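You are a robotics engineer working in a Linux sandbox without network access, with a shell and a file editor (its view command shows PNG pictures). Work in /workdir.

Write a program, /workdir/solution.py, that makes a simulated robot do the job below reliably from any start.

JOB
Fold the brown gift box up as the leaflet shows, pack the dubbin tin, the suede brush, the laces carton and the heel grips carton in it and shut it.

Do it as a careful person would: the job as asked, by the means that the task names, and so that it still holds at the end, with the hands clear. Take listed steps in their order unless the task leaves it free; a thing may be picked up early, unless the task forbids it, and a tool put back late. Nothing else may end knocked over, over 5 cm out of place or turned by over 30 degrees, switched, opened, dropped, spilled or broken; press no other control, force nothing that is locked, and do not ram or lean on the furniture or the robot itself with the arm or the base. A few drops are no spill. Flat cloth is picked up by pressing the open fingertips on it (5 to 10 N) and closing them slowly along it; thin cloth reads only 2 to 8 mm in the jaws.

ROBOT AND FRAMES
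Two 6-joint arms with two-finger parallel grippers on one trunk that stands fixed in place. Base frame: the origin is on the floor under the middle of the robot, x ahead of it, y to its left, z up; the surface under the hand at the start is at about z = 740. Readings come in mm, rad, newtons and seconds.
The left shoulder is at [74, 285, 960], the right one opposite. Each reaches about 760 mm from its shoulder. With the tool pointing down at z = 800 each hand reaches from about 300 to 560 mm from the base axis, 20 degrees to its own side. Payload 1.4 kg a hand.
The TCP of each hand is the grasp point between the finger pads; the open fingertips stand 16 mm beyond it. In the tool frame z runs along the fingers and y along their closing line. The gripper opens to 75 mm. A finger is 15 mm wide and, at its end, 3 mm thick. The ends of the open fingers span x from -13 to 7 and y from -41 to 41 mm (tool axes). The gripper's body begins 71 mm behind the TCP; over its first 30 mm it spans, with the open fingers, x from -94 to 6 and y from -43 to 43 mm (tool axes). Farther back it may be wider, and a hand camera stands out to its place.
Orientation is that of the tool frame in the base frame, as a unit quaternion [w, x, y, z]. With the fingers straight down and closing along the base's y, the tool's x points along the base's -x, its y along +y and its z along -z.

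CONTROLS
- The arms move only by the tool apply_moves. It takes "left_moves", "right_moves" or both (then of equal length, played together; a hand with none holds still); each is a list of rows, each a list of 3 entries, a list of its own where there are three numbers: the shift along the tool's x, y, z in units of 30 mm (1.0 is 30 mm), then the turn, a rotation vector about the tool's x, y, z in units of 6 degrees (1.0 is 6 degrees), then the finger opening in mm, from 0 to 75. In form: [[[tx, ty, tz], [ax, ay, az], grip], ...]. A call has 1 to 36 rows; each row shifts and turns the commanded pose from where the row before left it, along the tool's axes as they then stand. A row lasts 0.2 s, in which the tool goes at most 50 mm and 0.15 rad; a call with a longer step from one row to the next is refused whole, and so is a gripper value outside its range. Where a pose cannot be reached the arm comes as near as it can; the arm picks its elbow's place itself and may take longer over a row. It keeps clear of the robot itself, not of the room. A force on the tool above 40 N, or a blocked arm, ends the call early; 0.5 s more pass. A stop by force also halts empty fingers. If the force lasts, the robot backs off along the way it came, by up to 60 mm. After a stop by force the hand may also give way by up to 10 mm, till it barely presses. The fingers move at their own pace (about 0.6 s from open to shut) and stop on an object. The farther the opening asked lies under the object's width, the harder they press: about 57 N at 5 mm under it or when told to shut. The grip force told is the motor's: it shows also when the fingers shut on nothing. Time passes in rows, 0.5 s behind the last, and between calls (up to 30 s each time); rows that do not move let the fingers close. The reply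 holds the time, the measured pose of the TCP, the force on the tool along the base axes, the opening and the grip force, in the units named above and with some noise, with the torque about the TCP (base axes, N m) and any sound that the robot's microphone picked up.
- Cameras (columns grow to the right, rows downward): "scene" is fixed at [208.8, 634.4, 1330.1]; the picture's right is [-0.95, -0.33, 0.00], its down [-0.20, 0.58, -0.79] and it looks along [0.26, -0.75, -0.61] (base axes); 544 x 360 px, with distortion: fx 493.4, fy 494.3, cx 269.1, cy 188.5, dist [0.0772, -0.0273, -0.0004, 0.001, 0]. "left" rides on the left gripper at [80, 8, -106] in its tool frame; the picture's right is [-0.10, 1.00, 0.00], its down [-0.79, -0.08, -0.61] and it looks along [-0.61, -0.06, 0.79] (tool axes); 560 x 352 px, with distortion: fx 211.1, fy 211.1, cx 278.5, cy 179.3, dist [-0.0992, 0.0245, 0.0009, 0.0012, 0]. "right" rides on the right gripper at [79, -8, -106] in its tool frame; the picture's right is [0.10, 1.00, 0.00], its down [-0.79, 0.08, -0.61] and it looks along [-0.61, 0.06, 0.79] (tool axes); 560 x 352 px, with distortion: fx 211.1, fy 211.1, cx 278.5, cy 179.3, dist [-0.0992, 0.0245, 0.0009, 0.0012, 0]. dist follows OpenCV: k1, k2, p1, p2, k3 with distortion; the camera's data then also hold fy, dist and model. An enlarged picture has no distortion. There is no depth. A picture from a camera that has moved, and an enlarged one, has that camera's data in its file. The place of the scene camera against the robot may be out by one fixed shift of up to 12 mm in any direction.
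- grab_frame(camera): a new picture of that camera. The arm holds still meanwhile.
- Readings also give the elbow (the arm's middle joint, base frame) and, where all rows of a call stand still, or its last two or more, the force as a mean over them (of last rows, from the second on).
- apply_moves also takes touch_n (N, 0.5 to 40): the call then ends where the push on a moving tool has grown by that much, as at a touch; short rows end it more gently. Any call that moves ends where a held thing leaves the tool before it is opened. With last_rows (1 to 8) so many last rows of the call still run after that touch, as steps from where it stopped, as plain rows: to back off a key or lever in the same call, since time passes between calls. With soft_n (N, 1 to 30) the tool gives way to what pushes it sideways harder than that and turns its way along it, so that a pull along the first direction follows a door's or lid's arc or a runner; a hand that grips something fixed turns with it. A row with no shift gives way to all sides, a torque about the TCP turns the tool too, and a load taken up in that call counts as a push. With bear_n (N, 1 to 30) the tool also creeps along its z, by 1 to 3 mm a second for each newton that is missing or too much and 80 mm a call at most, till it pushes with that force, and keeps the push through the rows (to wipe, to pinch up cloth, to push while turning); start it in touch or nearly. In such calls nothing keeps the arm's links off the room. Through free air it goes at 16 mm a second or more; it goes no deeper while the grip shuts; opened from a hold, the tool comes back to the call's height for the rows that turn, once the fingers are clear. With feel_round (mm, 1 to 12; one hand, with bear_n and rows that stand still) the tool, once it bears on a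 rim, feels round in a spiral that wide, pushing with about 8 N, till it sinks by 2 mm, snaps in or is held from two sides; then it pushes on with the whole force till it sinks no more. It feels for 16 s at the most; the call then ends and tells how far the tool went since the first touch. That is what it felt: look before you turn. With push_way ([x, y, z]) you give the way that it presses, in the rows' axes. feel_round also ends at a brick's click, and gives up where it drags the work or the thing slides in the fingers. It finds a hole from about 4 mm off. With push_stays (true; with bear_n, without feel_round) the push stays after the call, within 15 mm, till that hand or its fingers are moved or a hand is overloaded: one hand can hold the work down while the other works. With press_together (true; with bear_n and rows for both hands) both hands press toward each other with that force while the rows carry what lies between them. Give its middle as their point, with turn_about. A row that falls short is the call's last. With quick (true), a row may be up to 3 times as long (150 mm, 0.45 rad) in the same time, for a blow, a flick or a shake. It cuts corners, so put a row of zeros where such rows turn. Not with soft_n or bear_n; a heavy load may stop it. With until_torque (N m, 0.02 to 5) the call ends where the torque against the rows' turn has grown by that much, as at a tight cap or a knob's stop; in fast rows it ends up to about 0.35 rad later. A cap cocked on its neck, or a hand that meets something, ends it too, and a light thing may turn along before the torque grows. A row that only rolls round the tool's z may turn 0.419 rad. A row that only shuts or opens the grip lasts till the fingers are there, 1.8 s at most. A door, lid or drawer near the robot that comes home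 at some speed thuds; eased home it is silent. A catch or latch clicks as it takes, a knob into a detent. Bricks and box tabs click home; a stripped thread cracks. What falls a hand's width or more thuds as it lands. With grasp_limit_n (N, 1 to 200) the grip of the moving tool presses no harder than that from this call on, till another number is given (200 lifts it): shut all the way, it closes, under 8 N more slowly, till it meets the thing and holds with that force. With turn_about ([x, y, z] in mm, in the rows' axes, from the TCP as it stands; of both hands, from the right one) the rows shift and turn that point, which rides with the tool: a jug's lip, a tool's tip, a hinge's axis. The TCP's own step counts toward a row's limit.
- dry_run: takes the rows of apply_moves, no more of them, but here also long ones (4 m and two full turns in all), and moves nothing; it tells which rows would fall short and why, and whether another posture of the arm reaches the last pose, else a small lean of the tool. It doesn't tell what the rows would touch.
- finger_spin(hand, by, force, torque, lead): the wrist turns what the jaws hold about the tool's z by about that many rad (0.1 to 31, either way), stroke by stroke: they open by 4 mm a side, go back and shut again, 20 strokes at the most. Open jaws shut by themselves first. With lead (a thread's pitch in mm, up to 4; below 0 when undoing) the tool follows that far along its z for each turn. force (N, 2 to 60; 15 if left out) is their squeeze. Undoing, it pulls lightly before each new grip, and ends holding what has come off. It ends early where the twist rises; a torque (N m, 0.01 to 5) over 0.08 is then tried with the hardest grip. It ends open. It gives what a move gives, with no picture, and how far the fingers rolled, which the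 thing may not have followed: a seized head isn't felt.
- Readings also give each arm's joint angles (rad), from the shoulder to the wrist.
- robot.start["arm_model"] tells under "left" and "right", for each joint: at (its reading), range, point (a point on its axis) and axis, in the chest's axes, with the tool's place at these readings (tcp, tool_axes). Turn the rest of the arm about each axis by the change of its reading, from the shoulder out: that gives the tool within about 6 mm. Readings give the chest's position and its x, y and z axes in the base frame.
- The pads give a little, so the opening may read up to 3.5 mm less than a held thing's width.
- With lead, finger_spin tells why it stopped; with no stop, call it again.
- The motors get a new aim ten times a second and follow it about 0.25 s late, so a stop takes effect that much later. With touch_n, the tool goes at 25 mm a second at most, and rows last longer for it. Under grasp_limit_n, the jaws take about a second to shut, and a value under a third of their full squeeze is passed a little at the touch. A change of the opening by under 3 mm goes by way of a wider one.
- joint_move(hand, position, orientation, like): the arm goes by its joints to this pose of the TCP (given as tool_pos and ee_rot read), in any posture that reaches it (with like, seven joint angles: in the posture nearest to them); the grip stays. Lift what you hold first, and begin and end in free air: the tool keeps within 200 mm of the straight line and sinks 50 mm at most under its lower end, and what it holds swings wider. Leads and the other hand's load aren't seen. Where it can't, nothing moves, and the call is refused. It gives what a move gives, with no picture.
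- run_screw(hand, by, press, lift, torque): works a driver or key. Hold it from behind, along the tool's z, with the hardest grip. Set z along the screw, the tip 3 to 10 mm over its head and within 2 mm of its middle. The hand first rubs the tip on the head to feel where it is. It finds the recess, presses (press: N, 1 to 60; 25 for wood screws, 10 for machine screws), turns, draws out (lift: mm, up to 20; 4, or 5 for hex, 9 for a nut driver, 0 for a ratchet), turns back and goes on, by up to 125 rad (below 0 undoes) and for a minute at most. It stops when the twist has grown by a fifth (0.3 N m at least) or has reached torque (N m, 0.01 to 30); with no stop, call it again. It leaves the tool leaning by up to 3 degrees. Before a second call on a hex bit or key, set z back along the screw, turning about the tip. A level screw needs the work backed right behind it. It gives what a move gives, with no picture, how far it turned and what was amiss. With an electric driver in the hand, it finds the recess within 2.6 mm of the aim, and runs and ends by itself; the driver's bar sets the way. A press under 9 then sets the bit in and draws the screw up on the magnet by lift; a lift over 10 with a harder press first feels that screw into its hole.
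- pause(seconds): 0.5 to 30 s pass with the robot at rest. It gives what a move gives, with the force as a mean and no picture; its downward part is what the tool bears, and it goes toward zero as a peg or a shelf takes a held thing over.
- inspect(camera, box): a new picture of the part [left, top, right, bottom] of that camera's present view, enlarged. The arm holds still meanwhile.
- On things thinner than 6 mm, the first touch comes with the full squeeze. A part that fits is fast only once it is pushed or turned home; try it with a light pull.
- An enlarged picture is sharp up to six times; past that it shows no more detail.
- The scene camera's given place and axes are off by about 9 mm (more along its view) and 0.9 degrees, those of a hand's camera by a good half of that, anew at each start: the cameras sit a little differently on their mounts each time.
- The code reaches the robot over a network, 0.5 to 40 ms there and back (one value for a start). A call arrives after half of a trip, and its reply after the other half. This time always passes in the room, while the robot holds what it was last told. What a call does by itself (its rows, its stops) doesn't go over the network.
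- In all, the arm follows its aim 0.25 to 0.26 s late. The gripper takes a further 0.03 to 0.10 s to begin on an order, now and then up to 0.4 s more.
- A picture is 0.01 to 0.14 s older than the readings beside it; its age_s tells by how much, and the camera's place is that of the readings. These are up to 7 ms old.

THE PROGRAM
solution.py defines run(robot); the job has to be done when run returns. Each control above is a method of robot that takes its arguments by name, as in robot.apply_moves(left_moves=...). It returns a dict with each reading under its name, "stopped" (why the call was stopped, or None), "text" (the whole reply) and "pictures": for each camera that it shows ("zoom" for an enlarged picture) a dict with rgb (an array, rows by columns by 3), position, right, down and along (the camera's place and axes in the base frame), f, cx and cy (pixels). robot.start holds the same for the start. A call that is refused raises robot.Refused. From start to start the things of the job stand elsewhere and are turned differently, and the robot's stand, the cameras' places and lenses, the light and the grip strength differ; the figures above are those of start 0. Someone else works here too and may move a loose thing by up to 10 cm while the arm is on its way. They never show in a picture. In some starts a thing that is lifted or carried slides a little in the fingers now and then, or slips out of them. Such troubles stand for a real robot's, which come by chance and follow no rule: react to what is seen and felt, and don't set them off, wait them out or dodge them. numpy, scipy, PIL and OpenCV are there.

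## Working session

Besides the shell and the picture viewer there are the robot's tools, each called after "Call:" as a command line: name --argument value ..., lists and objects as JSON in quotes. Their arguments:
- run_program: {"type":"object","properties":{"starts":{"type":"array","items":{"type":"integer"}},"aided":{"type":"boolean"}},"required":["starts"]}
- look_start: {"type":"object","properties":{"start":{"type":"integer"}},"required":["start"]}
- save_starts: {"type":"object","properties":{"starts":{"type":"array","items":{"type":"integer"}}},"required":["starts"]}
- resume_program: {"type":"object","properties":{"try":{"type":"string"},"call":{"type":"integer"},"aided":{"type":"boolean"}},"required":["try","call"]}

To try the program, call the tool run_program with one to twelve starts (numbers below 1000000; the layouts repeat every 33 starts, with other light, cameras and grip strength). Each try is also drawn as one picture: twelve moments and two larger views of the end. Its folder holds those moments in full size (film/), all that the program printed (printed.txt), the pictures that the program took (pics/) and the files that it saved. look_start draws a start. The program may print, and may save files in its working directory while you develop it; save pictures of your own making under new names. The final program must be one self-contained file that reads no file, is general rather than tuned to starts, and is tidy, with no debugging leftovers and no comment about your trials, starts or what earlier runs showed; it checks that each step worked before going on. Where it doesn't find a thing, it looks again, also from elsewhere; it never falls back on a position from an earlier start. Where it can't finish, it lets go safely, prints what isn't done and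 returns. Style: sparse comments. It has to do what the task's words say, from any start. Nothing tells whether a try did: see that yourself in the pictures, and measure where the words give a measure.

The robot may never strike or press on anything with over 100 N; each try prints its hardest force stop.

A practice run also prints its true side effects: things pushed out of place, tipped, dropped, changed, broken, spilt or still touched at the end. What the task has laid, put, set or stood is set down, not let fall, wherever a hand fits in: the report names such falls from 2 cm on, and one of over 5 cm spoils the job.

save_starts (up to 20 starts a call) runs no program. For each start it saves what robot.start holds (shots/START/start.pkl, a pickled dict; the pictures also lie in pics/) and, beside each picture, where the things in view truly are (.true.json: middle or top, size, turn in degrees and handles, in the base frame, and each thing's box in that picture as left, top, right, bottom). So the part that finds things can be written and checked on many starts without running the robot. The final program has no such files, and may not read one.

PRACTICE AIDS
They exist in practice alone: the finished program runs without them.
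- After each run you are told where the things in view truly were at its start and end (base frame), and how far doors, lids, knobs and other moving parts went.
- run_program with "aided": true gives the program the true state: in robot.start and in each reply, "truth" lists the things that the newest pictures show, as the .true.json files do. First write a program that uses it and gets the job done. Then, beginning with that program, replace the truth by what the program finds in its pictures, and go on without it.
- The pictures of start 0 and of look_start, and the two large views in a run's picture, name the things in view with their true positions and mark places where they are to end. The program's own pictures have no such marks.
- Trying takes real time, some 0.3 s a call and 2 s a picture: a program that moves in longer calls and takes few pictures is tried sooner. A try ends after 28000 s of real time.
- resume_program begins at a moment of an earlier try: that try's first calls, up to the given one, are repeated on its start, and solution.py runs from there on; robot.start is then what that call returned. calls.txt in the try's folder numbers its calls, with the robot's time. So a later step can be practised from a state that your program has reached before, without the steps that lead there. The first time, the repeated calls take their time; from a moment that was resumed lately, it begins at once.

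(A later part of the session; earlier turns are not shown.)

```bash
cd /workdir; cat dev.py | head -70; cat pm.py; cat tmp/c1.py; cat tmp/ed.py
```

```text
"""Development harness: logs every call."""
import pickle, atexit, time
import numpy as np
np.set_printoptions(precision=1,suppress=True,linewidth=170)
class Logged:
    def __init__(s,robot):
        s.r=robot; s.start=robot.start; s.Refused=robot.Refused; s.log=[('start',{},robot.start,None)]; s.extra=None; s.n=0; s.n0=0; s.meta={}
    def __getattr__(s,name):
        f=getattr(s.r,name)
        def call(**kw):
            s.n+=1
            r=f(**kw)
            s.log.append((name,kw,r,s.extra() if s.extra else None)); return r
        return call
    def save(s): pickle.dump([('skip',{},{},None)]*s.n0+s.log,open('log.pkl','wb')); pickle.dump(s.meta,open('meta.pkl','wb'))
def true_box(truth,pose,rot,EZ):
    b=[t for t in truth if t['name']=='brown gift box']
    if not b: return None
    b=b[0]
    return pose(rot(EZ,b['yaw']+90),(b['centre'][0],b['centre'][1],740))
SHORT={'left side':'Ls','right side':'Rs','left front ear':'Lfe','right front ear':'Rfe','left back ear':'Lbe','right back ear':'Rbe','front wall':'fw','wall top':'wt','inner wall':'iw','back wall':'bw','lid':'lid','lid flap':'flap','left lid wing':'Lw','right lid wing':'Rw'}
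def tsum(r):
    out=[]
    for t in r.get('truth') or []:
        n=t['name']
        if n=='brown gift box': out.append(f"box{[int(x) for x in t['centre']]}y{t['yaw']+90:.0f}t{t['tilt']}")
        elif n.startswith('brown') and 'now' in t and abs(t['now'])>0.5: out.append(f"{SHORT[n[15:]]}={t['now']:.0f}")
    return ' '.join(out)
# pm.py run ncol scale calls... : montage of logged pictures by call number (a:b ranges allowed)
import sys,pickle,glob,os,numpy as np,cv2
from PIL import Image
run=sys.argv[1]
if run=='-': run=max(glob.glob('/workdir/runs/*'),key=os.path.getmtime)
else: run=sorted(glob.glob(f'/workdir/runs/{run}*'))[0]
L=pickle.load(open(run+'/log.pkl','rb')); ncol=int(sys.argv[2]); sc=float(sys.argv[3]); ks=[]
for a in sys.argv[4:] or [f'1:{len(L)}']:
    ks+=list(range(*map(int,a.split(':')))) if ':' in a else [int(a)]
ims=[]
for k in ks:
    if k<len(L):
      for n,p in (L[k][2].get('pictures') or {}).items():
        im=np.ascontiguousarray(p['rgb']); f=sc*560/im.shape[1]; im=cv2.resize(im,None,fx=f,fy=f,interpolation=cv2.INTER_AREA if f<1 else cv2.INTER_CUBIC)
        cv2.putText(im,f"{k} {L[k][1].get('camera','')}",(4,14),0,.5,(255,255,0),1,cv2.LINE_AA); ims.append(im)
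h=max(i.shape[0] for i in ims); w=max(i.shape[1] for i in ims); M=np.zeros(((len(ims)+ncol-1)//ncol*h,ncol*w,3),np.uint8)
for k,i in enumerate(ims): M[k//ncol*h:k//ncol*h+i.shape[0],k%ncol*w:k%ncol*w+i.shape[1]]=i
Image.fromarray(M).save('/workdir/tmp/m.png'); print(run,len(ims))
from lib import *
run=sys.argv[1]; h=sys.argv[2]; a,b=int(sys.argv[3]),int(sys.argv[4])
L=pickle.load(open(glob.glob(f'runs/{run}*')[0]+'/log.pkl','rb'))
for i in range(a,b+1):
    n,kw,r,C=L[i]
    if h+'_tool_pos' not in r: print(i,n,tsum(r)); continue
    T=rdpose(r,h); aim=C[h][0]
    q=joints_for(h,T)[0]; qa=joints_for(h,aim)[0]
    print(i,n,len(kw.get(h+'_moves',[])),'t',round(r['clock'],1),'pos',T[:3,3],'lead',np.round(gap(T,aim)),'dq',np.degrees(qa-q),'q',np.degrees(q).round(),'F',r[h+'_ft_force'],'w',r[h+'_gripper_width'],r['stopped'] and r['stopped'][:50])
import sys
def sub(f,a,b,n=1):
    p=f'/workdir/src/{f}.py'; s=open(p).read()
    assert s.count(a)>=1,(f,'missing',a[:60]); assert n==0 or s.count(a)==n,(f,s.count(a),a[:60])
    open(p,'w').write(s.replace(a,b))
def between(f,a,b,new):
    p=f'/workdir/src/{f}.py'; s=open(p).read(); assert s.count(a)==1,(f,s.count(a),a); i=s.index(a); j=s.index(b,i+1) if b else len(s)
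    open(p,'w').write(s[:i]+new+s[j:])
```

```bash
cd /workdir; for s in 38 41; do d=runs/076_start$s; echo == $d; sed -n '/CKPT fold-left-back-ear/,$p' $d/dev.txt | sed -E 's/ +/ /g; s/Ls=.. Rs=.. //; s/ at \[[^]]*\]//' | cut -c1-200 | head -32; done; ls runs/076_start38/ck*
```

```text
== runs/076_start38
CKPT fold-left-back-ear-in call 367
 cpu 33 real 864
way inner wall 9.6 left 1 0 [-110.5 -18. 1.5]
370 look left ok q=0.44 n=224 d[-9, -1]+1 box[400, -26, 742]y263t0 iw=1 fw=-1 Rfe=85 Lfe=81 Rs=80 Ls=82 Rw=1
372 look left ok q=0.43 n=180 d[-9, -1]+1 box[400, -26, 742]y263t0 iw=1 fw=-1 Rfe=85 Lfe=81 Rs=80 Ls=82 Rw=1
 slant -2.5 span 16.7 outward -0.5 9.1
380 tipped err [-1.4 -4.3 -8.1] F [-5.7 -6.3 19.9] w 51.5 4.4 box[401, -26, 742]y263t0 iw=13 wt=34 Rfe=85 Lfe=81 Rs=80 Ls=82 Rw=1 Rbe=85
way front left 7.5 {'flip': 1, 'lean': 0} [45. 0. 3.] [-0.6 0. -0.8]
384 look left ok q=0.44 n=250 d[-8, 2]-0 box[400, -29, 742]y263t0 iw=-1 wt=11 Rfe=85 Lfe=81 Rs=80 Rw=1 Ls=82
388 look left ok q=0.34 n=201 d[-8, 2]-0 box[400, -29, 741]y263t0 iw=-1 wt=11 Rbe=85 Lbe=78 Rs=80 Rfe=85 Lfe=81 Ls=82
395 swept err [ 1.3 -1.7 -10.9] F [ 1.8 -0.7 9.5] w 31.7 0.0 box[400, -29, 741]y263t0 iw=40 wt=99 fw=90 Rbe=85 Lbe=78 Rfe=93 Lfe=93 Rs=92 Ls=91
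398 back err [-1.2 -7.2 -4. ] F [ 3.1 9. -1.4] w 32.0 0.1 box[400, -29, 741]y263t0 iw=26 wt=58 Rbe=85 Lbe=78 fw=51 Rs=80 Rfe=85 Ls=82 Lfe=82
401 tuck err [ 6.3 0.9 -6.2] F [-5.6 -3. 22.9] w 27.4 0.1 box[400, -28, 741]y263t0 iw=57 fw=89 wt=97 Lfe=90 Rbe=85 Rfe=90 Lbe=77 Rs=90 Ls=90
404 squeezed err [ 2. 4.1 -1.9] F [ 5.3 8.7 -1. ] w 8.6 39.7 box[400, -28, 741]y263t0 fw=90 iw=110 wt=70 Lfe=90 Rbe=85 Rfe=90 Lbe=77 Rs=88 Ls=88
407 look left BAD q=0.27 n=201 d[-8, 1]-0 !fw~90 !wt~82 !iw~98 !Ls~90 !Lfe~90 !Rs~90 !Rfe~90 box[400, -28, 741]y263t0 iw=60 wt=55 fw=53 Rfe=84 Lfe=83 Lbe=77 Rbe=85 Ls=85 Rs=85
search [(-6, 0.27), (-5, 0.27), (-11, 0.25), (-19, 0.18), (-17, 0.2), (-19, 0.2)] [391.6 -30.5 -97.2]
TROUBLE 407 Lost('the box does not look as it should') ['fold_front_wall2143', 'fold_front1951', 'look1640']
408 trouble err [-7.7 -3.5 -3.7] F [ 0.6 1.1 -4.1] w 30.6 0.1 box[400, -28, 741]y263t0 iw=60 wt=55 fw=53 Rfe=84 Lfe=83 Rbe=85 Lbe=77 Rs=85 Ls=85
search [(29, 0.4), (-35, 0.21), (-40, 0.15), (29, 0.41), (-42, 0.23), (-73, 0.2), (2, 0.34), (11, 0.41)] [389.4 -25.5 -97.2]
search [(91, 0.48), (-36, 0.16), (-87, 0.18), (52, 0.48), (-32, 0.26), (92, 0.48), (93, 0.48), (41, 0.47)] [382.8 -32.4 -96.3]
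way front left 5.3 {'flip': 1, 'lean': 10} [45. 0. 3.] [-0.6 0. -0.8]
422 look left ok q=0.38 n=176 d[-16, -4]+0 !fw~92 !wt~85 !iw~99 !Ls~90 !Lfe~90 !Rs~90 !Rfe~90 box[400, -28, 741]y263t0 wt=55 iw=60 fw=53 Rfe=84 Lfe=83 Rs=85 Ls=85 Rbe=85
426 look left BAD q=0.26 n=145 d[-16, -4]+0 !fw~92 !wt~85 !iw~99 !Lfe~90 !Rs~90 !Rfe~90 box[400, -28, 741]y263t0 wt=55 fw=52 Rbe=85 iw=60 Lbe=77 Rfe=84 Rs=84 Lfe=83
search [(-12, 0.22), (-25, 0.17), (-9, 0.24), (-23, 0.18), (-7, 0.25), (-31, 0.12)] [ 377.8 -55.5 -102.5]
TROUBLE 426 Lost('the box does not look as it should') ['fold_front_wall2143', 'fold_front1930', 'look1640']
427 trouble err [ 0.5 -2.4 -0.6] F [ 0.3 -0.5 3.1] w 31.7 0.0 box[400, -28, 741]y263t0 wt=55 fw=52 Rbe=85 iw=60 Lbe=77 Rs=84 Lfe=83 Rfe=84
search [(44, 0.41), (-46, 0.18), (-38, 0.17), (-18, 0.36), (-70, 0.15), (-12, 0.4), (-72, 0.17), (-6, 0.4), (28, 0.4)] [387.6 -29.2 -97.4]
way front left 4.9 {'flip': 1, 'lean': -10} [45. 0. 3.] [-0.6 0. -0.8]
436 look left ok q=0.36 n=225 d[-14, -2]-0 !fw~92 !wt~86 !iw~100 !Ls~90 !Lfe~90 !Rs~90 !Rfe~90 box[400, -27, 741]y263t0 wt=55 iw=60 fw=52 Rfe=84 Rbe=85 Lbe=77 Lfe=83 Rs=84 Ls=85
440 look left BAD q=0.24 n=190 d[-14, -2]-0 !fw~92 !wt~86 !iw~100 !Ls~90 !Rs~90 !Rfe~90 box[400, -27, 741]y263t0 wt=55 fw=52 Rbe=85 Lbe=77 iw=60 Rfe=84 Rs=84 Ls=85
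search [(-11, 0.24), (-10, 0.25), (-19, 0.18), (-9, 0.25), (-4, 0.28), (-35, 0.14)] [391. -8.9 -91.1]
TROUBLE 440 Lost('the box does not look as it should') ['fold_front_wall2143', 'fold_front1930', 'look1640']
== runs/076_start41
CKPT fold-left-back-ear-in call 316
 cpu 41 real 818
way inner wall 9.0 left 1 10 [-110.5 0. 1.5]
319 look left ok q=0.40 n=187 d[15, -10]-2 box[411, 17, 742]y264t0 Lfe=82 Rfe=85 Ls=78 Rs=80
321 look left ok q=0.38 n=167 d[15, -10]-2 box[411, 17, 742]y264t0 Lfe=82 Rfe=85 Lbe=83
 slant -2.5 span 9.8 outward 0.9 6.4
329 tipped err [-1.7 0.8 -1.1] F [-3. -2.5 21.9] w 43.5 0.0 box[412, 20, 742]y264t0 wt=1 iw=-1 Lfe=82 Rfe=85 Lbe=83 Rbe=85
333 look left ok q=0.38 n=172 d[16, -10]-2 !Rfe~89 box[411, 17, 742]y264t0 iw=-1 wt=1 Lfe=82 Rfe=85 Lbe=83
 slant -4.2 span 3.1 outward 5.0 4.4
343 look left ok q=0.38 n=166 d[14, -9]-2 !Rfe~89 box[411, 18, 742]y264t0 wt=1 Lfe=82 Rfe=85 Lbe=83
 slant -2.2 span 9.8 outward 3.0 9.0
351 tipped err [-5. 2. -0.4] F [-3.6 0.4 21.7] w 45.8 6.1 box[412, 21, 742]y264t0 iw=14 wt=28 Lfe=82 Rfe=84 Lbe=82 Rbe=85
way front left 7.3 {'flip': 1, 'lean': 0} [45. 0. 3.] [-0.6 0. -0.8]
355 look left ok q=0.45 n=257 d[16, -9]-2 !Rfe~89 box[410, 15, 742]y264t0 iw=-1 wt=8 Lfe=82 Rfe=84 Rs=80 Ls=78
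359 look left ok q=0.35 n=215 d[15, -9]-2 !Rfe~89 box[410, 15, 741]y264t0 iw=-1 wt=8 Rbe=85 Lbe=82 Rfe=84 Lfe=82 Rs=80
366 swept err [ 9.3 0. 11.3] F [ 3.2 0.9 16.7] w 31.9 0.0 box[410, 15, 741]y264t0 iw=45 wt=53 fw=92 Rbe=85 Lbe=82 Rfe=109 Lfe=110 Rs=85 Ls=85
369 back err [-0. -4. -2.4] F [ 2.8 10.5 -0.3] w 32.5 0.1 box[410, 16, 741]y264t0 iw=30 wt=55 Rbe=85 Lbe=82 fw=51 Rs=80 Ls=78 Rfe=85
 STOP 371 stopped in row 9 (left hand): the force on the tool passed its limit at 40 
TROUBLE 371 Trouble('stopped in row 9 (left hand): the force on the tool passed its limit at 40 N (the readings are from a ['fold_front_wall2143', 'fold_front1939', 'do1585']
372 trouble err [-0.4 0.8 -2.1] F [ 1.6 4.3 -3.9] w 27.8 1.9 box[410, 16, 742]y264t0 iw=58 fw=88 wt=95 Lfe=90 Rfe=90 Rbe=85 Lbe=82 Ls=90 Rs=90
 STOP 377 stopped in row 6 (left hand): the held thing left the tool; the commanded p
way front left 6.3 {'flip': 1, 'lean': 10} [45. 0. 3.] [-0.6 0. -0.8]
382 look left BAD q=0.24 n=234 d[6, -105]-2 !fw~0 !wt~6 !iw~0 !bw~0 !Ls~77 !Lfe~83 !Rs~79 box[419, 111, 760]y264t12 fw=87 iw=52 wt=88 Rfe=89 Lfe=89 Rs=89 lid=3 Ls=89 bw=9 Rbe=85
search [(-18, 0.22), (-3, 0.29), (-36, 0.17), (-42, 0.16), (-29, 0.2), (-36, 0.16)] [443.5 104.6 -98.3]
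TROUBLE 382 Lost('the box does not look as it should') ['fold_front_wall2143', 'fold_front1928', 'take_places1804']
383 trouble err [ 1. -6.6 -5.5] F [2. 8.4 0.3] w 32.5 2.2 box[422, 110, 760]y263t12 fw=87 iw=51 wt=88 Rfe=89 Lfe=89 Rs=89 lid=2 Ls=89 bw=9 Rbe=85
search [(-110, 0.11), (-69, 0.17), (-49, 0.2), (-89, 0.19), (-64, 0.16), (-89, 0.14), (-55, 0.24), (-77, 0.2), (-60, 0.19), (-74, 0.17)] [497.5 -54.4 -98.3]
search [(35, 0.39), (37, 0.39), (-61, 0.21), (38, 0.4), (34, 0.39), (-82, 0.18), (30, 0.39), (46, 0.39)] [432.9 112.2 -99. ]
search [(29, 0.39), (28, 0.38), (27, 0.39), (-8, 0.37), (-54, 0.24), (-29, 0.3), (24, 0.37), (28, 0.38)] [419.5 94.5 -98.7]
search [(13, 0.43), (-31, 0.27), (16, 0.45), (17, 0.45), (10, 0.42), (-43, 0.24), (18, 0.46), (11, 0.41), (16, 0.45)] [434.2 105.1 -97.9]
TROUBLE 405 Trouble('no way to take the suede brush') ['recover2165', 'place_box2137', 'shift_box1711']
406 trouble err [-7.8 -2.8 1.5] F [ -2.3 -12.3 -2.1] w 75.1 0.0 box[415, 108, 741]y263t0 iw=31 wt=56 fw=52 Rfe=85 Lfe=83 Rs=80 Ls=78 flap=1 Rbe=84 Lbe=82
runs/076_start38/ck_find-things_12_27.9.pkl
runs/076_start38/ck_fold-left-back-ear-in_367_624.8.pkl
runs/076_start38/ck_fold-left-front-ear-in_313_516.5.pkl
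runs/076_start38/ck_fold-right-back-ear-in_349_587.8.pkl
runs/076_start38/ck_fold-right-front-ear-in_331_552.3.pkl
runs/076_start38/ck_fold-sides-up_145_295.2.pkl
runs/076_start38/ck_turn-box_295_478.1.pkl
```

```bash
cd /workdir; for s in 33 34 35 43 47 50 54 59; do d=runs/076_start$s; echo == $d $(ls $d | grep ck_fold-left-back); sed -n '/CKPT fold-left-back-ear/,$p' $d/dev.txt | grep -E "slant|tipped|swept|back |tuck|squeezed|TROUBLE|way" | sed -E 's/ +/ /g; s/ at \[[^]]*\]//; s/box\[[^ ]* [^ ]* [^ ]* //; s/[LR]be=[0-9]* //g' | cut -c1-150 | head -13; done
```

```text
== runs/076_start33 ck_fold-left-back-ear-in_267_514.8.pkl
way inner wall 10.0 left 1 0 [-110.5 0. 1.5]
 slant -2.5 span 13.4 outward 1.7 10.7
280 tipped err [ 2.3 0.1 -6.4] F [-2.4 -2.5 22.2] w 49.8 0.1 wt=2 iw=-1 Lfe=92 Rfe=84 Ls=92 Rbe=85
 slant -4.2 span 4.0 outward 4.3 1.9
 slant -2.2 span 12.9 outward 0.1 6.3
302 tipped err [-0.9 -4.4 -7.4] F [ -5.7 -10.7 20.6] w 46.1 0.1 wt=2 iw=-1 Rfe=84 Lfe=92 Ls=92 Lbe=78
 slant -3.9000000000000004 span 7.2 outward 2.8 8.5
313 tipped err [ 2.9 3.4 -7.9] F [-6. -6.8 21.8] w 40.1 0.0 iw=3 wt=3 Lfe=89 Rfe=84 Ls=88 Rbe=85
 slant -5.6000000000000005 span 3.2 outward 7.9 0.3
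 slant -3.6000000000000005 span 15.5 outward 1.1 6.9
336 tipped err [-6.3 -1.9 -6.4] F [-9.1 -9.8 22.5] w 48.1 0.0 wt=7 iw=4 Lfe=90 Rfe=84 Ls=92 Rbe=85
TROUBLE 338 Trouble('the inner wall does not come up') ['fold_front_wall2142', 'pry1924']
way inner wall 9.0 left 1 10 [-110.5 0. 1.5]
== runs/076_start34 ck_fold-left-back-ear-in_303_555.4.pkl
way inner wall 9.0 left 1 10 [-110.5 0. 1.5]
 slant -2.5 span 10.8 outward 3.2 8.9
316 tipped err [-5.5 -6.1 -3.8] F [-4.7 -4.1 21.9] w 47.5 5.9 iw=14 wt=30 Lfe=70 Rfe=85 Rs=80 Ls=82 Lbe=82
way front left 7.8 {'flip': 1, 'lean': 0} [45. 0. 3.] [-0.6 0. -0.8]
331 swept err [11. -0.1 13. ] F [ 3.2 2.1 17.9] w 31.3 0.1 iw=37 wt=54 fw=92 Rfe=114 Lfe=113 Rs=83 Ls=83
334 back err [ 1.6 -6.4 -3.1] F [ 3.7 11.8 -0.4] w 31.9 0.0 iw=27 wt=29 fw=51 Rs=80 Rfe=85 Ls=82
TROUBLE 336 Trouble('stopped in row 11 (left hand): the force on the tool passed its limit at 40 N (the readings are from ['fold_front_wall2143', 'fol
way front left 6.8 {'flip': 1, 'lean': 10} [45. 0. 3.] [-0.6 0. -0.8]
TROUBLE 345 Lost('the box does not look as it should') ['fold_front_wall2143', 'fold_front1928', 'take_places1804']
way front left 3.0 {'flip': 1, 'lean': 20} [45. 0. 3.] [-0.6 0. -0.8]
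TROUBLE 360 Lost('the box does not look as it should') ['fold_front_wall2143', 'fold_front1928', 'take_places1804']
way front left 5.7 {'flip': 1, 'lean': 0} [45. 0. 3.] [-0.6 0. -0.8]
TROUBLE 404 Lost('the box does not look as it should') ['fold_front_wall2143', 'fold_front1928', 'take_places1804']
== runs/076_start35 ck_fold-left-back-ear-in_420_829.6.pkl
way inner wall 9.0 left 1 10 [-110.5 0. 1.5]
 slant -2.5 span 4.9 outward 5.1 6.3
 slant -0.5 span 17.3 outward -1.0 7.9
443 tipped err [-2.8 -2. -1.5] F [-2.7 -3.3 22.5] w 50.9 0.0 wt=9 iw=-1 Lfe=69 Rfe=86 Ls=80 Rs=83 Rbe=84
 slant -2.2 span 4.0 outward 4.4 4.9
 slant -0.20000000000000018 span 15.7 outward 1.1 5.6
465 tipped err [-2.8 4.2 -0.8] F [-5.7 -4.9 22.7] w 50.0 1.5 iw=13 wt=35 Lfe=69 Rfe=86 Ls=80 Rs=83 Lbe=78
 slant -1.9000000000000001 span 11.5 outward 1.2 7.8
477 tipped err [-3.4 -2.1 -3.1] F [-5.1 -6. 22. ] w 46.6 3.4 iw=13 wt=39 Lfe=69 Rfe=86 Ls=80 Rs=83 Lbe=78
way front left 6.4 {'flip': 1, 'lean': 0} [45. 0. 3.] [-0.6 0. -0.8]
TROUBLE 485 Lost('the box does not look as it should') ['fold_front_wall2143', 'fold_front1930', 'look1640']
way front left 5.2 {'flip': 1, 'lean': 10} [45. 0. 3.] [-0.6 0. -0.8]
TROUBLE 504 Lost('the box does not look as it should') ['fold_front_wall2143', 'fold_front1930', 'look1640']
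== runs/076_start43 ck_fold-left-back-ear-in_294_544.2.pkl
way inner wall 9.0 left 1 10 [-110.5 0. 1.5]
 slant -2.5 span 14.0 outward 2.0 8.8
307 tipped err [-5.2 -1.3 -1.4] F [-2.5 -0.5 22.7] w 49.4 5.8 iw=14 wt=31 Lfe=69 Rfe=84 Ls=78 Rs=80 Lbe=76
way front left 5.9 {'flip': 1, 'lean': 0} [45. 0. 3.] [-0.6 0. -0.8]
322 swept err [ 9.7 0.6 14.8] F [ 3.3 2.8 18.6] w 31.9 0.1 iw=40 wt=49 fw=93 Lfe=115 Rfe=116 Rs=82 Ls=82
325 back err [ 1.7 -5.7 -3.6] F [ 3.7 12.1 -0.7] w 32.5 0.0 iw=24 wt=29 fw=52 Rs=80 Rfe=85 Ls=81 Lfe=80
329 tuck err [ 5.1 1.8 -4.8] F [ 2.1 9.9 15.6] w 38.2 15.0 fw=85 iw=90 wt=33 Lfe=89 Rfe=89 Ls=84 Rs=84
332 squeezed err [ 5.8 2.9 -4. ] F [10.7 15.1 -7. ] w 35.7 43.7 fw=85 iw=107 wt=18 Lfe=89 Rfe=89 Ls=84 Rs=84
TROUBLE 335 Lost('the box does not look as it should') ['fold_front_wall2143', 'fold_front1951', 'look1640']
way front left 4.9 {'flip': 1, 'lean': 10} [45. 0. 3.] [-0.6 0. -0.8]
TROUBLE 356 Lost('the box does not look as it should') ['fold_front_wall2143', 'fold_front1930', 'look1640']
way front left 3.8 {'flip': 1, 'lean': 0} [45. 0. 3.] [-0.6 0. -0.8]
TROUBLE 386 Lost('the box does not look as it should') ['fold_front_wall2143', 'fold_front1930', 'look1640']
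== runs/076_start47 ck_fold-left-back-ear-in_404_710.9.pkl
way inner wall 9.0 left 1 10 [-110.5 0. 1.5]
 slant -2.5 span 14.6 outward 1.0 6.9
417 tipped err [-4.6 -0.5 -4.9] F [-5.4 -3.6 20.7] w 51.0 6.1 iw=15 wt=31 Lfe=84 Rfe=84 Ls=80 Rs=80 Lbe=79
way front left 7.2 {'flip': 1, 'lean': 0} [45. 0. 3.] [-0.6 0. -0.8]
432 swept err [7.6 2.9 7.6] F [ 1.9 -0.6 16. ] w 32.2 0.1 iw=53 wt=47 fw=92 Lfe=105 Rfe=106 Ls=84 Rs=84
435 back err [-1.4 -5.7 -4.3] F [ 2.8 9.8 -1.3] w 32.8 0.1 iw=44 wt=30 fw=42 Rs=80 Rfe=85 Ls=80
438 tuck err [0.1 3.7 3.7] F [-4. -3.1 24.8] w 28.0 9.3 iw=103 fw=91 wt=46 Lfe=92 Rfe=92 Ls=85 Rs=85
442 squeezed err [-3.1 5.1 -6.1] F [ 3.7 5.5 -0.8] w 8.4 57.3 fw=91 iw=121 wt=58 Lfe=90 Rfe=90 Rs=88 Ls=88
TROUBLE 445 Lost('the box does not look as it should') ['fold_front_wall2143', 'fold_front1951', 'look1640']
way front left 5.0 {'flip': 1, 'lean': 10} [45. 0. 3.] [-0.6 0. -0.8]
TROUBLE 466 Lost('the box does not look as it should') ['fold_front_wall2143', 'fold_front1930', 'look1640']
way front left 4.7 {'flip': 1, 'lean': -10} [45. 0. 3.] [-0.6 0. -0.8]
TROUBLE 485 Lost('the box does not look as it should') ['fold_front_wall2143', 'fold_front1930', 'look1640']
== runs/076_start50 ck_fold-left-back-ear-in_314_578.2.pkl
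way inner wall 9.0 left 1 10 [-110.5 0. 1.5]
 slant -2.5 span 17.9 outward -0.2 6.8
327 tipped err [-2.9 -1.2 -5.6] F [-1.2 -1.3 21.6] w 51.3 0.1 wt=3 iw=-1 Lfe=83 Rfe=85 Ls=81 Rs=79 Lbe=77
 slant -4.2 span 3.1 outward 4.7 3.6
 slant -2.2 span 15.3 outward -0.2 6.3
349 tipped err [-2.8 -6.6 -3.9] F [-5.1 -4.9 22.7] w 51.3 2.0 iw=14 wt=34 Rfe=85 Lfe=83 Rs=79 Ls=81 Rbe=84
 slant -3.9000000000000004 span 3.9 outward 4.8 3.3
 slant -1.9000000000000004 span 8.8 outward 2.3 7.7
368 tipped err [-4.3 -0.7 -3.8] F [-5.7 -5.4 23.1] w 44.1 4.1 iw=13 wt=37 Lfe=83 Rfe=85 Ls=81 Rs=79 Lbe=77
way front left 5.5 {'flip': 1, 'lean': 0} [45. 0. 3.] [-0.6 0. -0.8]
383 swept err [ 7.7 -0.7 10.1] F [ 3.9 2.8 17.2] w 31.2 0.0 iw=62 wt=38 fw=92 Rfe=104 Lfe=104 Rs=82 Ls=82
386 back err [-0.6 -6.7 -4.6] F [ 2.3 11. -0.4] w 31.9 0.0 iw=45 wt=25 fw=40 Rs=79 Rfe=85 Ls=81
389 tuck err [ 0.3 0.6 12.8] F [-4.8 -1.7 28.9] w 28.1 11.7 iw=103 wt=36 fw=91 Lfe=92 Rfe=92 Rs=84 Ls=84
== runs/076_start54 ck_fold-left-back-ear-in_639_1191.3.pkl
way inner wall 9.0 left 1 10 [-110.5 0. 1.5]
 slant -2.5 span 6.4 outward 3.3 6.6
652 tipped err [ 0.8 -3. -6.9] F [-4.2 -5.9 19.7] w 42.8 0.1 wt=1 Lfe=68 Rfe=85 Ls=81 Rs=81 Rbe=85
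 slant -4.2 span 3.9 outward 3.6 3.1
 slant -2.2 span 7.0 outward 3.0 6.9
674 tipped err [ 2.8 2.5 -8.2] F [-4.4 -4.7 20.5] w 41.2 0.0 wt=2 iw=1 Lfe=68 Rfe=85 Ls=81 Rs=81 Lbe=77
 slant -3.9000000000000004 span 3.7 outward 3.5 4.4
 slant -1.9000000000000004 span 3.2 outward 3.4 2.5
 slant 0.09999999999999964 span 19.0 outward -1.0 7.5
706 tipped err [ 2.9 1.3 -7. ] F [-4. -3.9 21. ] w 52.5 0.0 wt=2 iw=1 Lfe=68 Rfe=85 Ls=81 Rs=81 Rbe=84
TROUBLE 708 Trouble('the inner wall does not come up') ['fold_front_wall2142', 'pry1924']
way inner wall 8.0 left 1 20 [-110.5 0. 1.5]
 slant -2.5 span 11.6 outward -0.4 7.7
== runs/076_start59 ck_fold-left-back-ear-in_232_464.0.pkl
way inner wall 9.0 left 1 10 [-110.5 0. 1.5]
 slant -2.5 span 18.1 outward -0.2 6.8
245 tipped err [-3.8 -5.6 -5.2] F [-5.2 -4.8 21.6] w 52.5 2.2 iw=15 wt=35 Lfe=70 Rfe=85 Ls=80 Rs=78 Lbe=80
 slant -4.2 span 3.8 outward 3.1 4.9
 slant -2.2 span 9.0 outward 2.4 7.7
267 tipped err [-3. -5.3 -5.7] F [ 2. 4.4 20.9] w 43.0 0.1 wt=13 iw=-1 Lfe=69 Rfe=85 Ls=80 Rs=78 Rbe=84
 slant -3.9000000000000004 span 5.9 outward 1.7 1.0
279 tipped err [-0.5 -5.7 -6.5] F [-4.9 -4.6 21.1] w 43.0 12.2 iw=17 wt=35 Lfe=69 Rfe=85 Ls=80 Rs=78
way front left 7.4 {'flip': 1, 'lean': 0} [45. 0. 3.] [-0.6 0. -0.8]
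294 swept err [13.6 6.5 15. ] F [ 3. 3.2 19. ] w 31.1 0.0 iw=50 wt=41 fw=93 Lfe=111 Rfe=111 Ls=81 Rs=81
297 back err [ 1.1 -7.7 -2.8] F [3.4 8.5 0. ] w 31.5 0.1 iw=36 wt=21 fw=40 Rs=78 Rfe=86 Ls=79
TROUBLE 299 Trouble('stopped in row 11 (left hand): the arm was blocked (hand on something outside); the commanded pose is ['fold_front_wall2143', 'fo
way front left 6.4 {'flip': 1, 'lean': 10} [45. 0. 3.] [-0.6 0. -0.8]
```

```bash
cd /workdir; for s in 33 34 38 41 43 47 50 59; do d=runs/076_start$s; echo == $s; grep -B3 -E "^[0-9]+ curled" $d/dev.txt | grep -E "rest|curled|tipped" | sed -E 's/ +/ /g; s/ at \[[^]]*\]//; s/box\[[^ ]* [^ ]* [^ ]* //; s/ slant [^ ]*//' | paste - - - | sed -E 's/\t/ | /g; s/ err \[[^]]*\]//; s/ (Lw|Rw|iw|wt|fw|flap|bw|lid|[LR][fb]e)=-?[0-9]+//g; s/ F \[[^]]*\]//' | cut -c1-220; done
```

```text
== 33
 rest 56 foot 42 span -18.9 outward -13.2 1.8 | 81 tipped w 29.4 0.0 Ls=135 | 83 curled err [-0.8 -0.5 -3.3] F [ 0.6 0.8 30.1] w 29.4 0.0 Ls=135
 rest 57 foot 42 span -14.2 outward -9.9 1.6 | 139 tipped w 29.3 1.5 Rs=135 Ls=80 | 141 curled err [0.4 0.2 0.3] F [-4.1 -1.9 26.5] w 29.3 1.0 Rs=135 Ls=80
== 34
 rest 56 foot 42 span -13.9 outward -12.0 1.4 | 74 tipped w 30.5 6.2 Ls=137 | 76 curled err [ 0.4 -5.1 -4.3] F [ 2.1 2. 21.9] w 30.5 5.1 Ls=137
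 rest 58 foot 42 span -14.1 outward -10.8 1.0 | 145 tipped w 29.4 0.0 Rs=134 Ls=82 | 147 curled err [-2.3 2.3 -3.2] F [-0.3 -0.7 23.9] w 29.4 0.0 Rs=134 Ls=82
== 38
 rest 54 foot 42 span -17.7 outward -12.9 1.2 | 65 tipped w 29.9 5.7 Ls=137 | 67 curled err [-3.9 -5.3 -6.1] F [ 1. 3.6 21.6] w 29.9 5.1 Ls=137
 rest 50 foot 39 span -12.6 outward -10.0 1.5 | 123 tipped w 27.0 0.0 Rs=129 | 125 curled err [-2.7 -1.8 -3.6] F [-3.8 -4. 25.8] w 27.0 0.0 Rs=129
 rest 76 foot 42 span -4.3 outward -12.9 1.7 | 138 tipped w 29.5 0.2 Rs=135 | 140 curled err [-1.4 0.8 -3.4] F [-2.8 -2.8 25.7] w 29.5 0.2 Rs=135
== 41
 rest 54 foot 42 span -18.0 outward -12.8 1.8 | 73 tipped w 28.4 5.3 Rs=139 | 75 curled err [-2.8 0.3 -1.7] F [-1. -2. 25.3] w 29.6 3.5 Rs=136
 rest 48 foot 38 span -12.8 outward -9.6 1.8 | 147 tipped w 26.7 0.1 Ls=131 Rs=80 | 149 curled err [-5. 3.8 -0.1] F [-3.8 1.9 22.9] w 26.7 0.0 Ls=131 Rs=80
== 43
 rest 53 foot 41 span -12.7 outward -9.7 2.0 | 68 tipped w 28.9 1.1 Rs=134 | 70 curled err [ 1.2 0.6 -1.1] F [ 1.2 -0.1 26.8] w 28.9 0.1 Rs=134
 rest 55 foot 42 span -14.6 outward -9.9 1.3 | 124 tipped w 30.0 5.2 Ls=136 Rs=80 | 126 curled err [-2.7 -1.3 -2.2] F [-1.9 2. 27.2] w 30.0 4.6 Ls=137 Rs=80
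== 47
 rest 55 foot 42 span -17.3 outward -12.8 1.7 | 78 tipped w 29.4 0.0 Ls=134 | 80 curled err [ 1.3 -0.6 -2. ] F [ 3.3 2. 25.5] w 29.4 0.1 Ls=134
 rest 54 foot 41 span -18.0 outward -10.6 1.8 | 163 tipped w 31.4 2.7 Rs=128 Ls=80 | 165 curled err [ 9.3 -3.9 -4.2] F [ 3.3 -4.3 24.6] w 31.1 3.3 Rs=128 Ls=80
 rest 76 foot 42 span -9.7 outward -14.3 0.2 | 178 tipped w 31.4 1.1 Rs=134 Ls=80 | 180 curled err [ 5.1 -3.4 -3.7] F [ 4.6 -4.8 23.3] w 31.4 0.5 Rs=134 Ls=80
== 50
 rest 55 foot 42 span -14.2 outward -10.3 1.5 | 104 tipped w 30.0 3.3 Ls=135 | 106 curled err [-0.5 -3.7 -3.9] F [ 0.7 1.3 24.9] w 30.0 3.7 Ls=135
 rest 46 foot 38 span -14.6 outward -9.8 2.5 | 166 tipped w 25.8 1.0 Rs=132 Ls=80 | 168 curled err [-3. 0.2 -4. ] F [-0.6 -2.1 22.2] w 25.8 0.1 Rs=132 Ls=80
== 59
 rest 54 foot 42 span -17.7 outward -10.7 1.9 | 72 tipped w 29.0 0.0 Ls=134 | 74 curled err [ 4.5 -3.6 -6. ] F [-2.1 -0.1 27.9] w 29.0 0.0 Ls=134
 rest 56 foot 42 span -12.3 outward -10.0 1.0 | 143 tipped w 29.7 0.1 Rs=132 | 145 curled err [ 0.2 0.7 -5.7] F [ 1.3 -1.8 23.5] w 29.7 0.0 Rs=132
```

```bash
cd /workdir; ls -d runs/05[0-3]* runs/07[1-5]*; for d in runs/052* runs/053*; do echo == $d; (cat $d/dev.txt 2>/dev/null || cat $d/printed.txt) | sed -E 's/ +/ /g; s/box\[[^ ]* [^ ]* [^ ]* //; s/[LR]be=[0-9]* //g' | tail -16 | cut -c1-190; done; grep -l squeezed runs/07[1-5]*/dev.txt
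```

```text
runs/050_start4
runs/051_start4
runs/052_start4
runs/053_start4
runs/071_start0
runs/071_start16
runs/071_start3
runs/071_start9
runs/072_start0
runs/072_start19
runs/072_start2
runs/072_start26
runs/072_start3
runs/072_start8
runs/073_start0
runs/073_start2
runs/073_start3
runs/073_start8
runs/074_start0
runs/074_start19
runs/074_start3
runs/074_start8
runs/075_start0
runs/075_start26
== runs/052_start4
resumed front 205
208 tuck at [-39. 4.2 -0.3] err [ 3.5 4.2 -6.8] F [-6.2 -3.2 21.1] w 27.5 4.2 iw=56 fw=90 wt=98 Lfe=91 Rfe=91 Rs=90 Ls=90
210 squeeze 25 at [-59.7 6.6 3.4] err [ 4.3 6.6 -5.1] F [ 5.2 7.6 -1.8] w 18.5 20.1 iw=87 fw=88 wt=80 bw=1 Lfe=90 Rfe=90 Rs=90 Ls=90
212 squeeze 50 at [-63.8 5.9 3.2] err [ 0.2 5.9 -5.3] F [ 4.8 7.5 -2.8] w 8.4 51.2 fw=90 iw=110 wt=70 bw=1 Lfe=90 Rfe=90 Rs=89
214 relax at [-63.8 6.2 2.6] err [ 0.2 6.2 -5.9] F [ 4.8 6. -3.7] w 9.0 13.2 fw=90 iw=109 wt=71 bw=1 Lfe=90 Rfe=90 Rs=89
216 down at [-65.1 5.9 -0.7] err [-1.1 5.9 -7.2] F [-0.9 -3.2 24.2] w 9.0 13.3 fw=90 iw=106 wt=75 bw=1 Lfe=90 Rfe=90 Rs=89
218 down at [-65. 5.8 -0.7] err [-1. 5.8 -7.2] F [-2.7 -3.7 25.3] w 9.0 10.2 fw=90 iw=105 wt=75 bw=1 Lfe=90 Rfe=90 Rs=89
220 relax at [-65.1 4.6 2.8] err [-1.1 4.6 -5.7] F [ 2.5 1.2 -4.2] w 9.2 5.4 fw=90 iw=105 wt=75 bw=1 Lfe=90 Rfe=90 Rs=89
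222 12 at [-66.1 0.8 3.8] err [-2.1 0.8 -4.7] F [ 0.7 0.8 -3.9] w 12.4 0.5 fw=90 iw=102 wt=77 bw=1 Rfe=90 Lfe=90 Rs=89
225 look left False q=0.33 n=132 wt=78 iw=101 fw=90 Rfe=90 Lfe=90 Rs=89 Ls=89
226 done at [-67.9 -2. 68.4] err [-6.6 -0.8 -3.1] F [ 0.9 -0.1 -3.2] w 30.0 0.1 wt=78 iw=101 fw=90 Rfe=90 Lfe=90 Rs=89 Ls=89
CKPT roll call 227
== runs/053_start4
resumed roll 227
233 press 8 at [-58.9 3.4 43.7] err [ 3.1 3.4 -2.8] F [ 1.5 3.2 10.3] w 0.0 38.0 wt=82 iw=97 fw=89 Rfe=90 Lfe=90 Rs=89 Ls=89 heard: click, click
235 press 16 at [-58.9 3.6 40.8] err [ 3.1 3.6 -5.7] F [-0.1 -1.5 17. ] w 0.0 37.6 wt=87 iw=92 fw=90 Rfe=90 Lfe=90 Rs=89 Ls=89
237 press 24 at [-58.8 3.7 39.8] err [ 3.2 3.7 -6.7] F [-0.7 -3.3 24.1] w 0.0 37.2 wt=91 iw=88 fw=90 Rfe=90 Lfe=90 Rs=89 Ls=89
239 press 32 at [-61.2 0.4 34. ] err [ 0.8 0.4 -12.5] F [ 0.7 -0.5 30.3] w 0.0 37.5 wt=94 iw=85 fw=90 Rfe=90 Lfe=90 Rs=90 Ls=90
241 up at [-62.4 -2.3 90.2] err [-0.4 -2.3 -1.3] F [-0.5 -2. -4.4] w 0.0 37.5 wt=94 fw=89 iw=85 Rfe=90 Lfe=90 Rs=90 Ls=90
CKPT seat call 242
runs/074_start19/dev.txt
```

```bash
cd /workdir; cat src/fit.py | sed -n 95,291p; cat tmp/s1.py
```

```text
            with np.errstate(divide="ignore", invalid="ignore"):
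                t = (CARD / 2 - q[:, 2]) / (e[2] - q[:, 2])
            hit = (t > 0) & (t < 1) & (k != j) & (child != j) & (abs(q[:, 2] - CARD / 2) > 1.7)
            if hit.any():
                keep[hit] &= ~in_polygon((q[hit] + t[hit, None] * (e - q[hit]))[:, :2], OUTLINES[j])

        def shifted(d):
            return view.pixels(P + np.einsum("nij,nj->ni", frames[k][:, :3, :3], d), camera) - px

        px = view.pixels(P, camera)
        along = shifted(np.c_[-m[:, 3], m[:, 2], 0 * k] * 0.1) * 10
        scale = np.linalg.norm(along, axis=1) + 1e-9
        normal = along[:, ::-1] * (1, -1) / scale[:, None]
        wide = abs((shifted(np.where(crease[:, None], out * 4.5, EZ * CARD)) * normal).sum(1))
        keep &= view.inside(px, 4) & ((P - eye) @ camera[:3, 2] > 25) & (scale > 0.12)
        keep &= (~crease | (wide > 1.0))
        if view.mask is not None:
            at = np.clip(px, 0, view.size - 1).astype(int)
            keep &= view.mask[at[:, 1], at[:, 0]] == 0
        self.view, self.reach = view, reach
        self.k, self.local, self.px, self.normal = k[keep], local[keep], px[keep], normal[keep]
        self.crease, self.face, self.corner = crease[keep], face[keep], corner[keep]
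        self.score = self.scores(along[keep], wide[keep]) if keep.any() and reach else np.zeros((0, 2 * reach * self.SUB + 1))

    def scores(self, along, wide):
        view, sub, pad = self.view, self.SUB, 14
        s = np.arange(-(self.reach + pad) * sub, (self.reach + pad) * sub + 1) / sub
        length = np.clip(4 * np.linalg.norm(along, axis=1), 3, 9)
        t = np.linspace(-1, 1, 7)[None, :, None] * (along * (length / np.linalg.norm(along, axis=1))[:, None])[:, None]
        grid = (self.px[:, None, None] + t[:, :, None] + s[:, None] * self.normal[:, None, None]).astype(np.float32)
        grid = grid.reshape(-1, len(s), 2)
        strip = cv2.remap(view.tones(), grid, None, cv2.INTER_LINEAR, borderValue=(0, 0, 0, 1))
        strip = strip.reshape(len(self.px), 7, len(s), 4).mean(1)
        total = np.cumsum(strip, 1)
        rows, mid = np.arange(len(strip))[:, None], np.arange(pad * sub, len(s) - pad * sub)[None]

        def mean(lo, hi):
            lo, hi = (np.round(np.broadcast_to(x, len(strip)) * sub).astype(int)[:, None] for x in (lo, hi))
            return (total[rows, mid + hi] - total[rows, mid + lo - 1]) / (hi - lo + 1)[..., None]

        half = np.clip(wide / 2, 0.5, 7)
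        core = np.maximum(half - 0.5, 0.5) * np.where(self.crease, 0.7, 1)
        near, far = half + 0.8, half + np.where(self.crease, 1.8 + 0.7 * half, 2.3)
        middle, left, right = mean(-core, core), mean(-far, -near), mean(near, far)
        dl, dr = left[..., 0] - middle[..., 0], right[..., 0] - middle[..., 0]
        dark = np.maximum(0.75 * np.minimum(dl, dr) + 0.25 * np.minimum(np.maximum(dl, dr), 3 * np.minimum(dl, dr)), 0)

        def jump(at):
            slope = (mean(at + 3, at + 5) - mean(at + 0.5, at + 2.5) + mean(at - 2.5, at - 0.5) - mean(at - 5, at - 3)) / 2
            return np.linalg.norm((mean(at + 0.5, at + 2) - mean(at - 2, at - 0.5) - slope)[..., :3] * (1, 1.5, 1.5), axis=-1)

        r = dark / np.where(self.crease, 0.03, np.clip(0.04 * wide, 0.04, 0.2))[:, None]
        borders = (jump(-half) + jump(half)) / 0.2
        r = np.where(self.face[:, None], np.maximum(r, borders), np.where(self.crease[:, None], r, jump(0) / 0.05))
        score = r * r / (1 + r * r) * (0.8 + 0.2 * r / np.maximum(ndimage.maximum_filter1d(r, 13, 1), 1e-6)) ** 3
        return (score * (np.maximum(left[..., 3], right[..., 3]) < 0.05)).astype(np.float32)

    def shifts(self, camera, angles):
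        P = np.einsum("nij,nj->ni", all_panel_poses(angles)[self.k], self.local)[:, :3]
        return ((self.view.pixels(P, camera) - self.px) * self.normal).sum(1)


def carried_by(name):
    """The panel and those that hang on it."""
    return [name, *(n for child in NAMES if PANELS[child][0] == name for n in carried_by(child))]


def scan_fold(view, camera, angles, name, low, high):
    """How well the picture shows the panel at each angle: the angles, and a value for each."""
    tried = np.arange(low, high + 1, 1.5 if name in ("back", "lid") else 3)
    values = []
    for a in tried:
        score = Sight(view, camera, {**angles, name: a}, 6, carried_by(name)).score
        near = score[:, 8:17] * np.exp(-0.5 * (np.arange(-4, 5) / 3.5) ** 2)
        values.append((near.max(1, initial=0) - 0.5 * score.mean(1) - 0.25).sum())
    return tried, np.array(values)


def climb(score, J, prior_at, x, widths):
    """Moves x (in units of its prior spread) so that the shifts J x sit on peaks of the score rows."""
    s = (np.arange(score.shape[1]) - score.shape[1] // 2) / Sight.SUB
    for width in widths:
        for _ in range(3):
            w = score * np.exp(-0.5 * ((s - (J @ x)[:, None]) / width) ** 2)
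            mass = w.sum(1) + 1e-9
            target = w @ s / mass
            weight = np.minimum(mass / (Sight.SUB * min(width, 1.5) * 1.5), 1) ** 2 / (0.5 + width) ** 2
            H = (J.T * weight) @ J + np.eye(len(x))
            x = np.linalg.solve(H, (J.T * weight) @ target + prior_at)
    return x, H


def score_at(score, shifts):
    at = np.clip(np.round(shifts * Sight.SUB).astype(int) + score.shape[1] // 2, 0, score.shape[1] - 1)
    return score[np.arange(len(score)), at]


class Fit:
    """Finds the parameters for which scene(x) = (camera poses in the box frame, folds) matches the pictures."""

    def __init__(self, views, scene, spread, panels=None, tries=6000):
        spread = np.array(spread, float)
        rng = np.random.default_rng(0)
        x = np.zeros(len(spread))
        for stage, reach in enumerate((None, 8, 5)):
            cameras, angles = scene(x * spread)
            if reach is None:
                probe = [Sight(v, c, angles, 1, panels) for v, c in zip(views, cameras)]
                swing = np.linalg.norm(self.slopes(probe, scene, x, spread), axis=1)
                reach = int(np.clip(2.8 * np.percentile(swing, 80), 6, 45)) if len(swing) else 6
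            sights = [Sight(v, c, angles, reach, panels) for v, c in zip(views, cameras)]
            score = np.concatenate([s.score for s in sights])
            J = self.slopes(sights, scene, x, spread)
            if len(score) < 4:
                self.x, self.H, self.count, self.quality, self.sights = x * spread, np.eye(len(x)), 0, 0.0, []
                self.sigma = spread
                return
            score -= 0.7 * score.mean(1, keepdims=True)
            peaks = np.maximum(score, 0)
            if stage == 0:
                step = self.search(score, peaks, J, rng, tries, reach)
            else:
                step, H = climb(peaks, J, -x, np.zeros(len(x)), (2.5, 1.5, 1) if stage == 1 else (1.2, 0.8))
            x = x + step
        self.x, self.H, self.sights = x * spread, H, sights
        self.sigma = np.sqrt(np.diag(np.linalg.inv(H))) * spread
        self.hits = score_at(ndimage.maximum_filter1d(peaks, 3, 1), J @ step)
        self.k = np.concatenate([s.k for s in sights])
        self.count, self.quality = len(self.hits), float(self.hits.mean())

    @staticmethod
    def slopes(sights, scene, x, spread):
        columns = []
        for d in np.eye(len(x)) * 0.02:
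            cameras, angles = scene((x + d) * spread)
            columns.append(np.concatenate([s.shifts(c, angles) for s, c in zip(sights, cameras)]) / 0.02)
        return np.array(columns).T

    @staticmethod
    def search(score, peaks, J, rng, tries, reach):
        n = J.shape[1]
        X, value = rng.normal(size=(tries, n)) * 1.1, None
        for blur, noise in ((reach / 9, 0.35), (reach / 14, 0.18), (reach / 22, 0.08), (reach / 30, 0)):
            soft = ndimage.gaussian_filter1d(score, max(blur, 0.7) * Sight.SUB, axis=1) * max(blur / 1.2, 1)
            value = score_at(soft, X @ J.T).sum(1) - 0.25 * (X * X).sum(1)
            X = X[np.argsort(-value)[:60]]
            if noise:
                X = np.concatenate([X, np.repeat(X, tries // 120, 0) + noise * rng.normal(size=(tries // 120 * 60, n))])
        ends = [climb(peaks, J, np.zeros(n), x, (3, 2, 1.2))[0] for x in X[:48:6]]
        return max(ends, key=lambda x: score_at(score, J @ x).sum() - 0.25 * x @ x)


# Outline of a finger: (z, x) of the slanted edge of its inner face, (z, thickness) of its straight edge.
FINGER_SLANT = np.array([(-32, -38.9), (-24, -33.4), (-16, -28.2), (-8, -23.2), (0, -18), (6, -12.9), (10, -9.3),
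                         (13, -6.7)])
FINGER_BACK = np.array([(-54, 24.2), (-46, 22.3), (-38, 19), (-30, 15.6), (-22, 12.3), (-14, 9), (-6, 6.8), (0, 5.7),
                        (6, 4.7), (10, 3.9)])


def camera_mount(view, mount, width):
    """The camera's true pose on the tool, from the outline of the fingers in its picture, and how well it fits."""
    marks = []
    for s in (1, -1):
        marks += [((x, s * width / 2, z), (d, 0, 1), -EX)
                  for (z, x), d in zip(FINGER_SLANT, np.gradient(*FINGER_SLANT.T[::-1]))]
        marks += [((6, s * (width / 2 + y), z), (0, s * d, 1), s * EY)
                  for (z, y), d in zip(FINGER_BACK, np.gradient(*FINGER_BACK.T[::-1]))]
        marks.append(((6, s * (width / 2 + 1.3), 16), EY, EX))
    P, along, outward = np.array(marks).transpose(1, 0, 2)

    def camera(x):
        return mount @ pose(rotv(np.radians(x[:3] * 0.5)), x[3:] * (4, 4, 7))

    x = np.zeros(6)
    for reach in (40, 6):
        px = view.pixels(P, camera(x))
        t = view.pixels(P + 0.1 * along, camera(x)) - px
        t /= np.linalg.norm(t, axis=1)[:, None]
        n = t[:, ::-1] * (1, -1)
        n *= np.sign(((view.pixels(P + 0.1 * outward, camera(x)) - px) * n).sum(1))[:, None]
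        s = np.arange(-2 * reach - 4, 2 * reach + 5) / 2
        grid = px[:, None, None] + vec(-1.2, 0, 1.2)[:, None, None] * t[:, None, None] + s[:, None] * n[:, None, None]
        strip = cv2.remap(view.tones(), grid.reshape(-1, len(s), 2).astype(np.float32), None, cv2.INTER_LINEAR)
        strip = strip.reshape(len(P), 3, len(s), 4).mean(1)
        light = np.exp(strip[..., 0])
        warm = light * (0.5 + strip[..., 1] + strip[..., 2])
        r = np.maximum(2 * (warm[:, 6:-2] - warm[:, 2:-6]) / (light[:, 8:] + light[:, :-8]), 0)
        score = r / (r + 0.3) * (r / np.maximum(ndimage.maximum_filter1d(r, 9, 1), 1e-6)) ** 4
        J = np.array([((view.pixels(P, camera(x + d)) - px) * n).sum(1) / 0.02 for d in np.eye(6) * 0.02]).T
        score, J = np.tile(score, (5, 1)), np.tile(J, (5, 1))
        if reach > 6:
            step = Fit.search(score - 0.7 * score.mean(1, keepdims=True), 2 * score, J, np.random.default_rng(0), 6000,
                              reach)
        else:
            step = climb(2 * score, J, -x, np.zeros(6), (2, 1.2, 0.8))[0]
        x = x + step
    return camera(x), float(score_at(score, J @ step).mean())
from lib import *
TN={'front':'front wall','rim':'wall top','inner':'inner wall','back':'back wall','lid':'lid','flap':'lid flap'}
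for _s,_n in((1,'left'),(-1,'right')):
    TN['side',_s]=_n+' side'; TN['front ear',_s]=_n+' front ear'; TN['back ear',_s]=_n+' back ear'; TN['wing',_s]=_n+' lid wing'
class R: pass
def worlds(run):
    """yields (call, hand, view, W before the picture, truth dict)"""
    L=pickle.load(open(run+'/log.pkl','rb')); M=pickle.load(open(run+'/meta.pkl','rb')); last=None
    for i,(n,kw,r,C) in enumerate(L):
        if 'left_tool_pos' in r: last=r
        if i in M:
            m=M[i]; h=kw['camera']; rob=R(); rob.start=last; rig=Rig(rob); W=World(rig,(0,0,0)); W.believe(m['mean'].copy(),m['cov'].copy()); rig.arm[h].mount=m['mount']
            v=View(r['pictures'][h]); v.mask=np.unpackbits(m['mask'])[:v.rgb.shape[0]*v.rgb.shape[1]].reshape(v.rgb.shape[:2])
            T={t['name']:t for t in r.get('truth') or []}
            yield i,h,v,W,{k:T['brown gift box '+n]['now'] for k,n in TN.items() if 'brown gift box '+n in T},T
if __name__=='__main__':
  out=[]
  for run in sys.argv[1:]:
    for i,h,v,W,A,T in worlds(glob.glob(f'runs/{run}*')[0]):
        names=[k for k in A if W.cov[27+FOLDS.index(k),27+FOLDS.index(k)]>60]
        if not names or not W.take(h,v): continue
        for k in names:
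            t0=time.time(); a,val=scan_fold(v,inv(W.box)@W.camera(h),W.angles,k,-6,120); j=val.argmax(); second=val[abs(a-a[j])>14].max()
            print(run[4:],i,h[0],TN[k],'true',round(A[k]),'fit',round(W.angles[k]),'scan',a[j],round(val[j],1),'2nd',round(second,1),'at true',round(val[abs(a-A[k]).argmin()],1))
```

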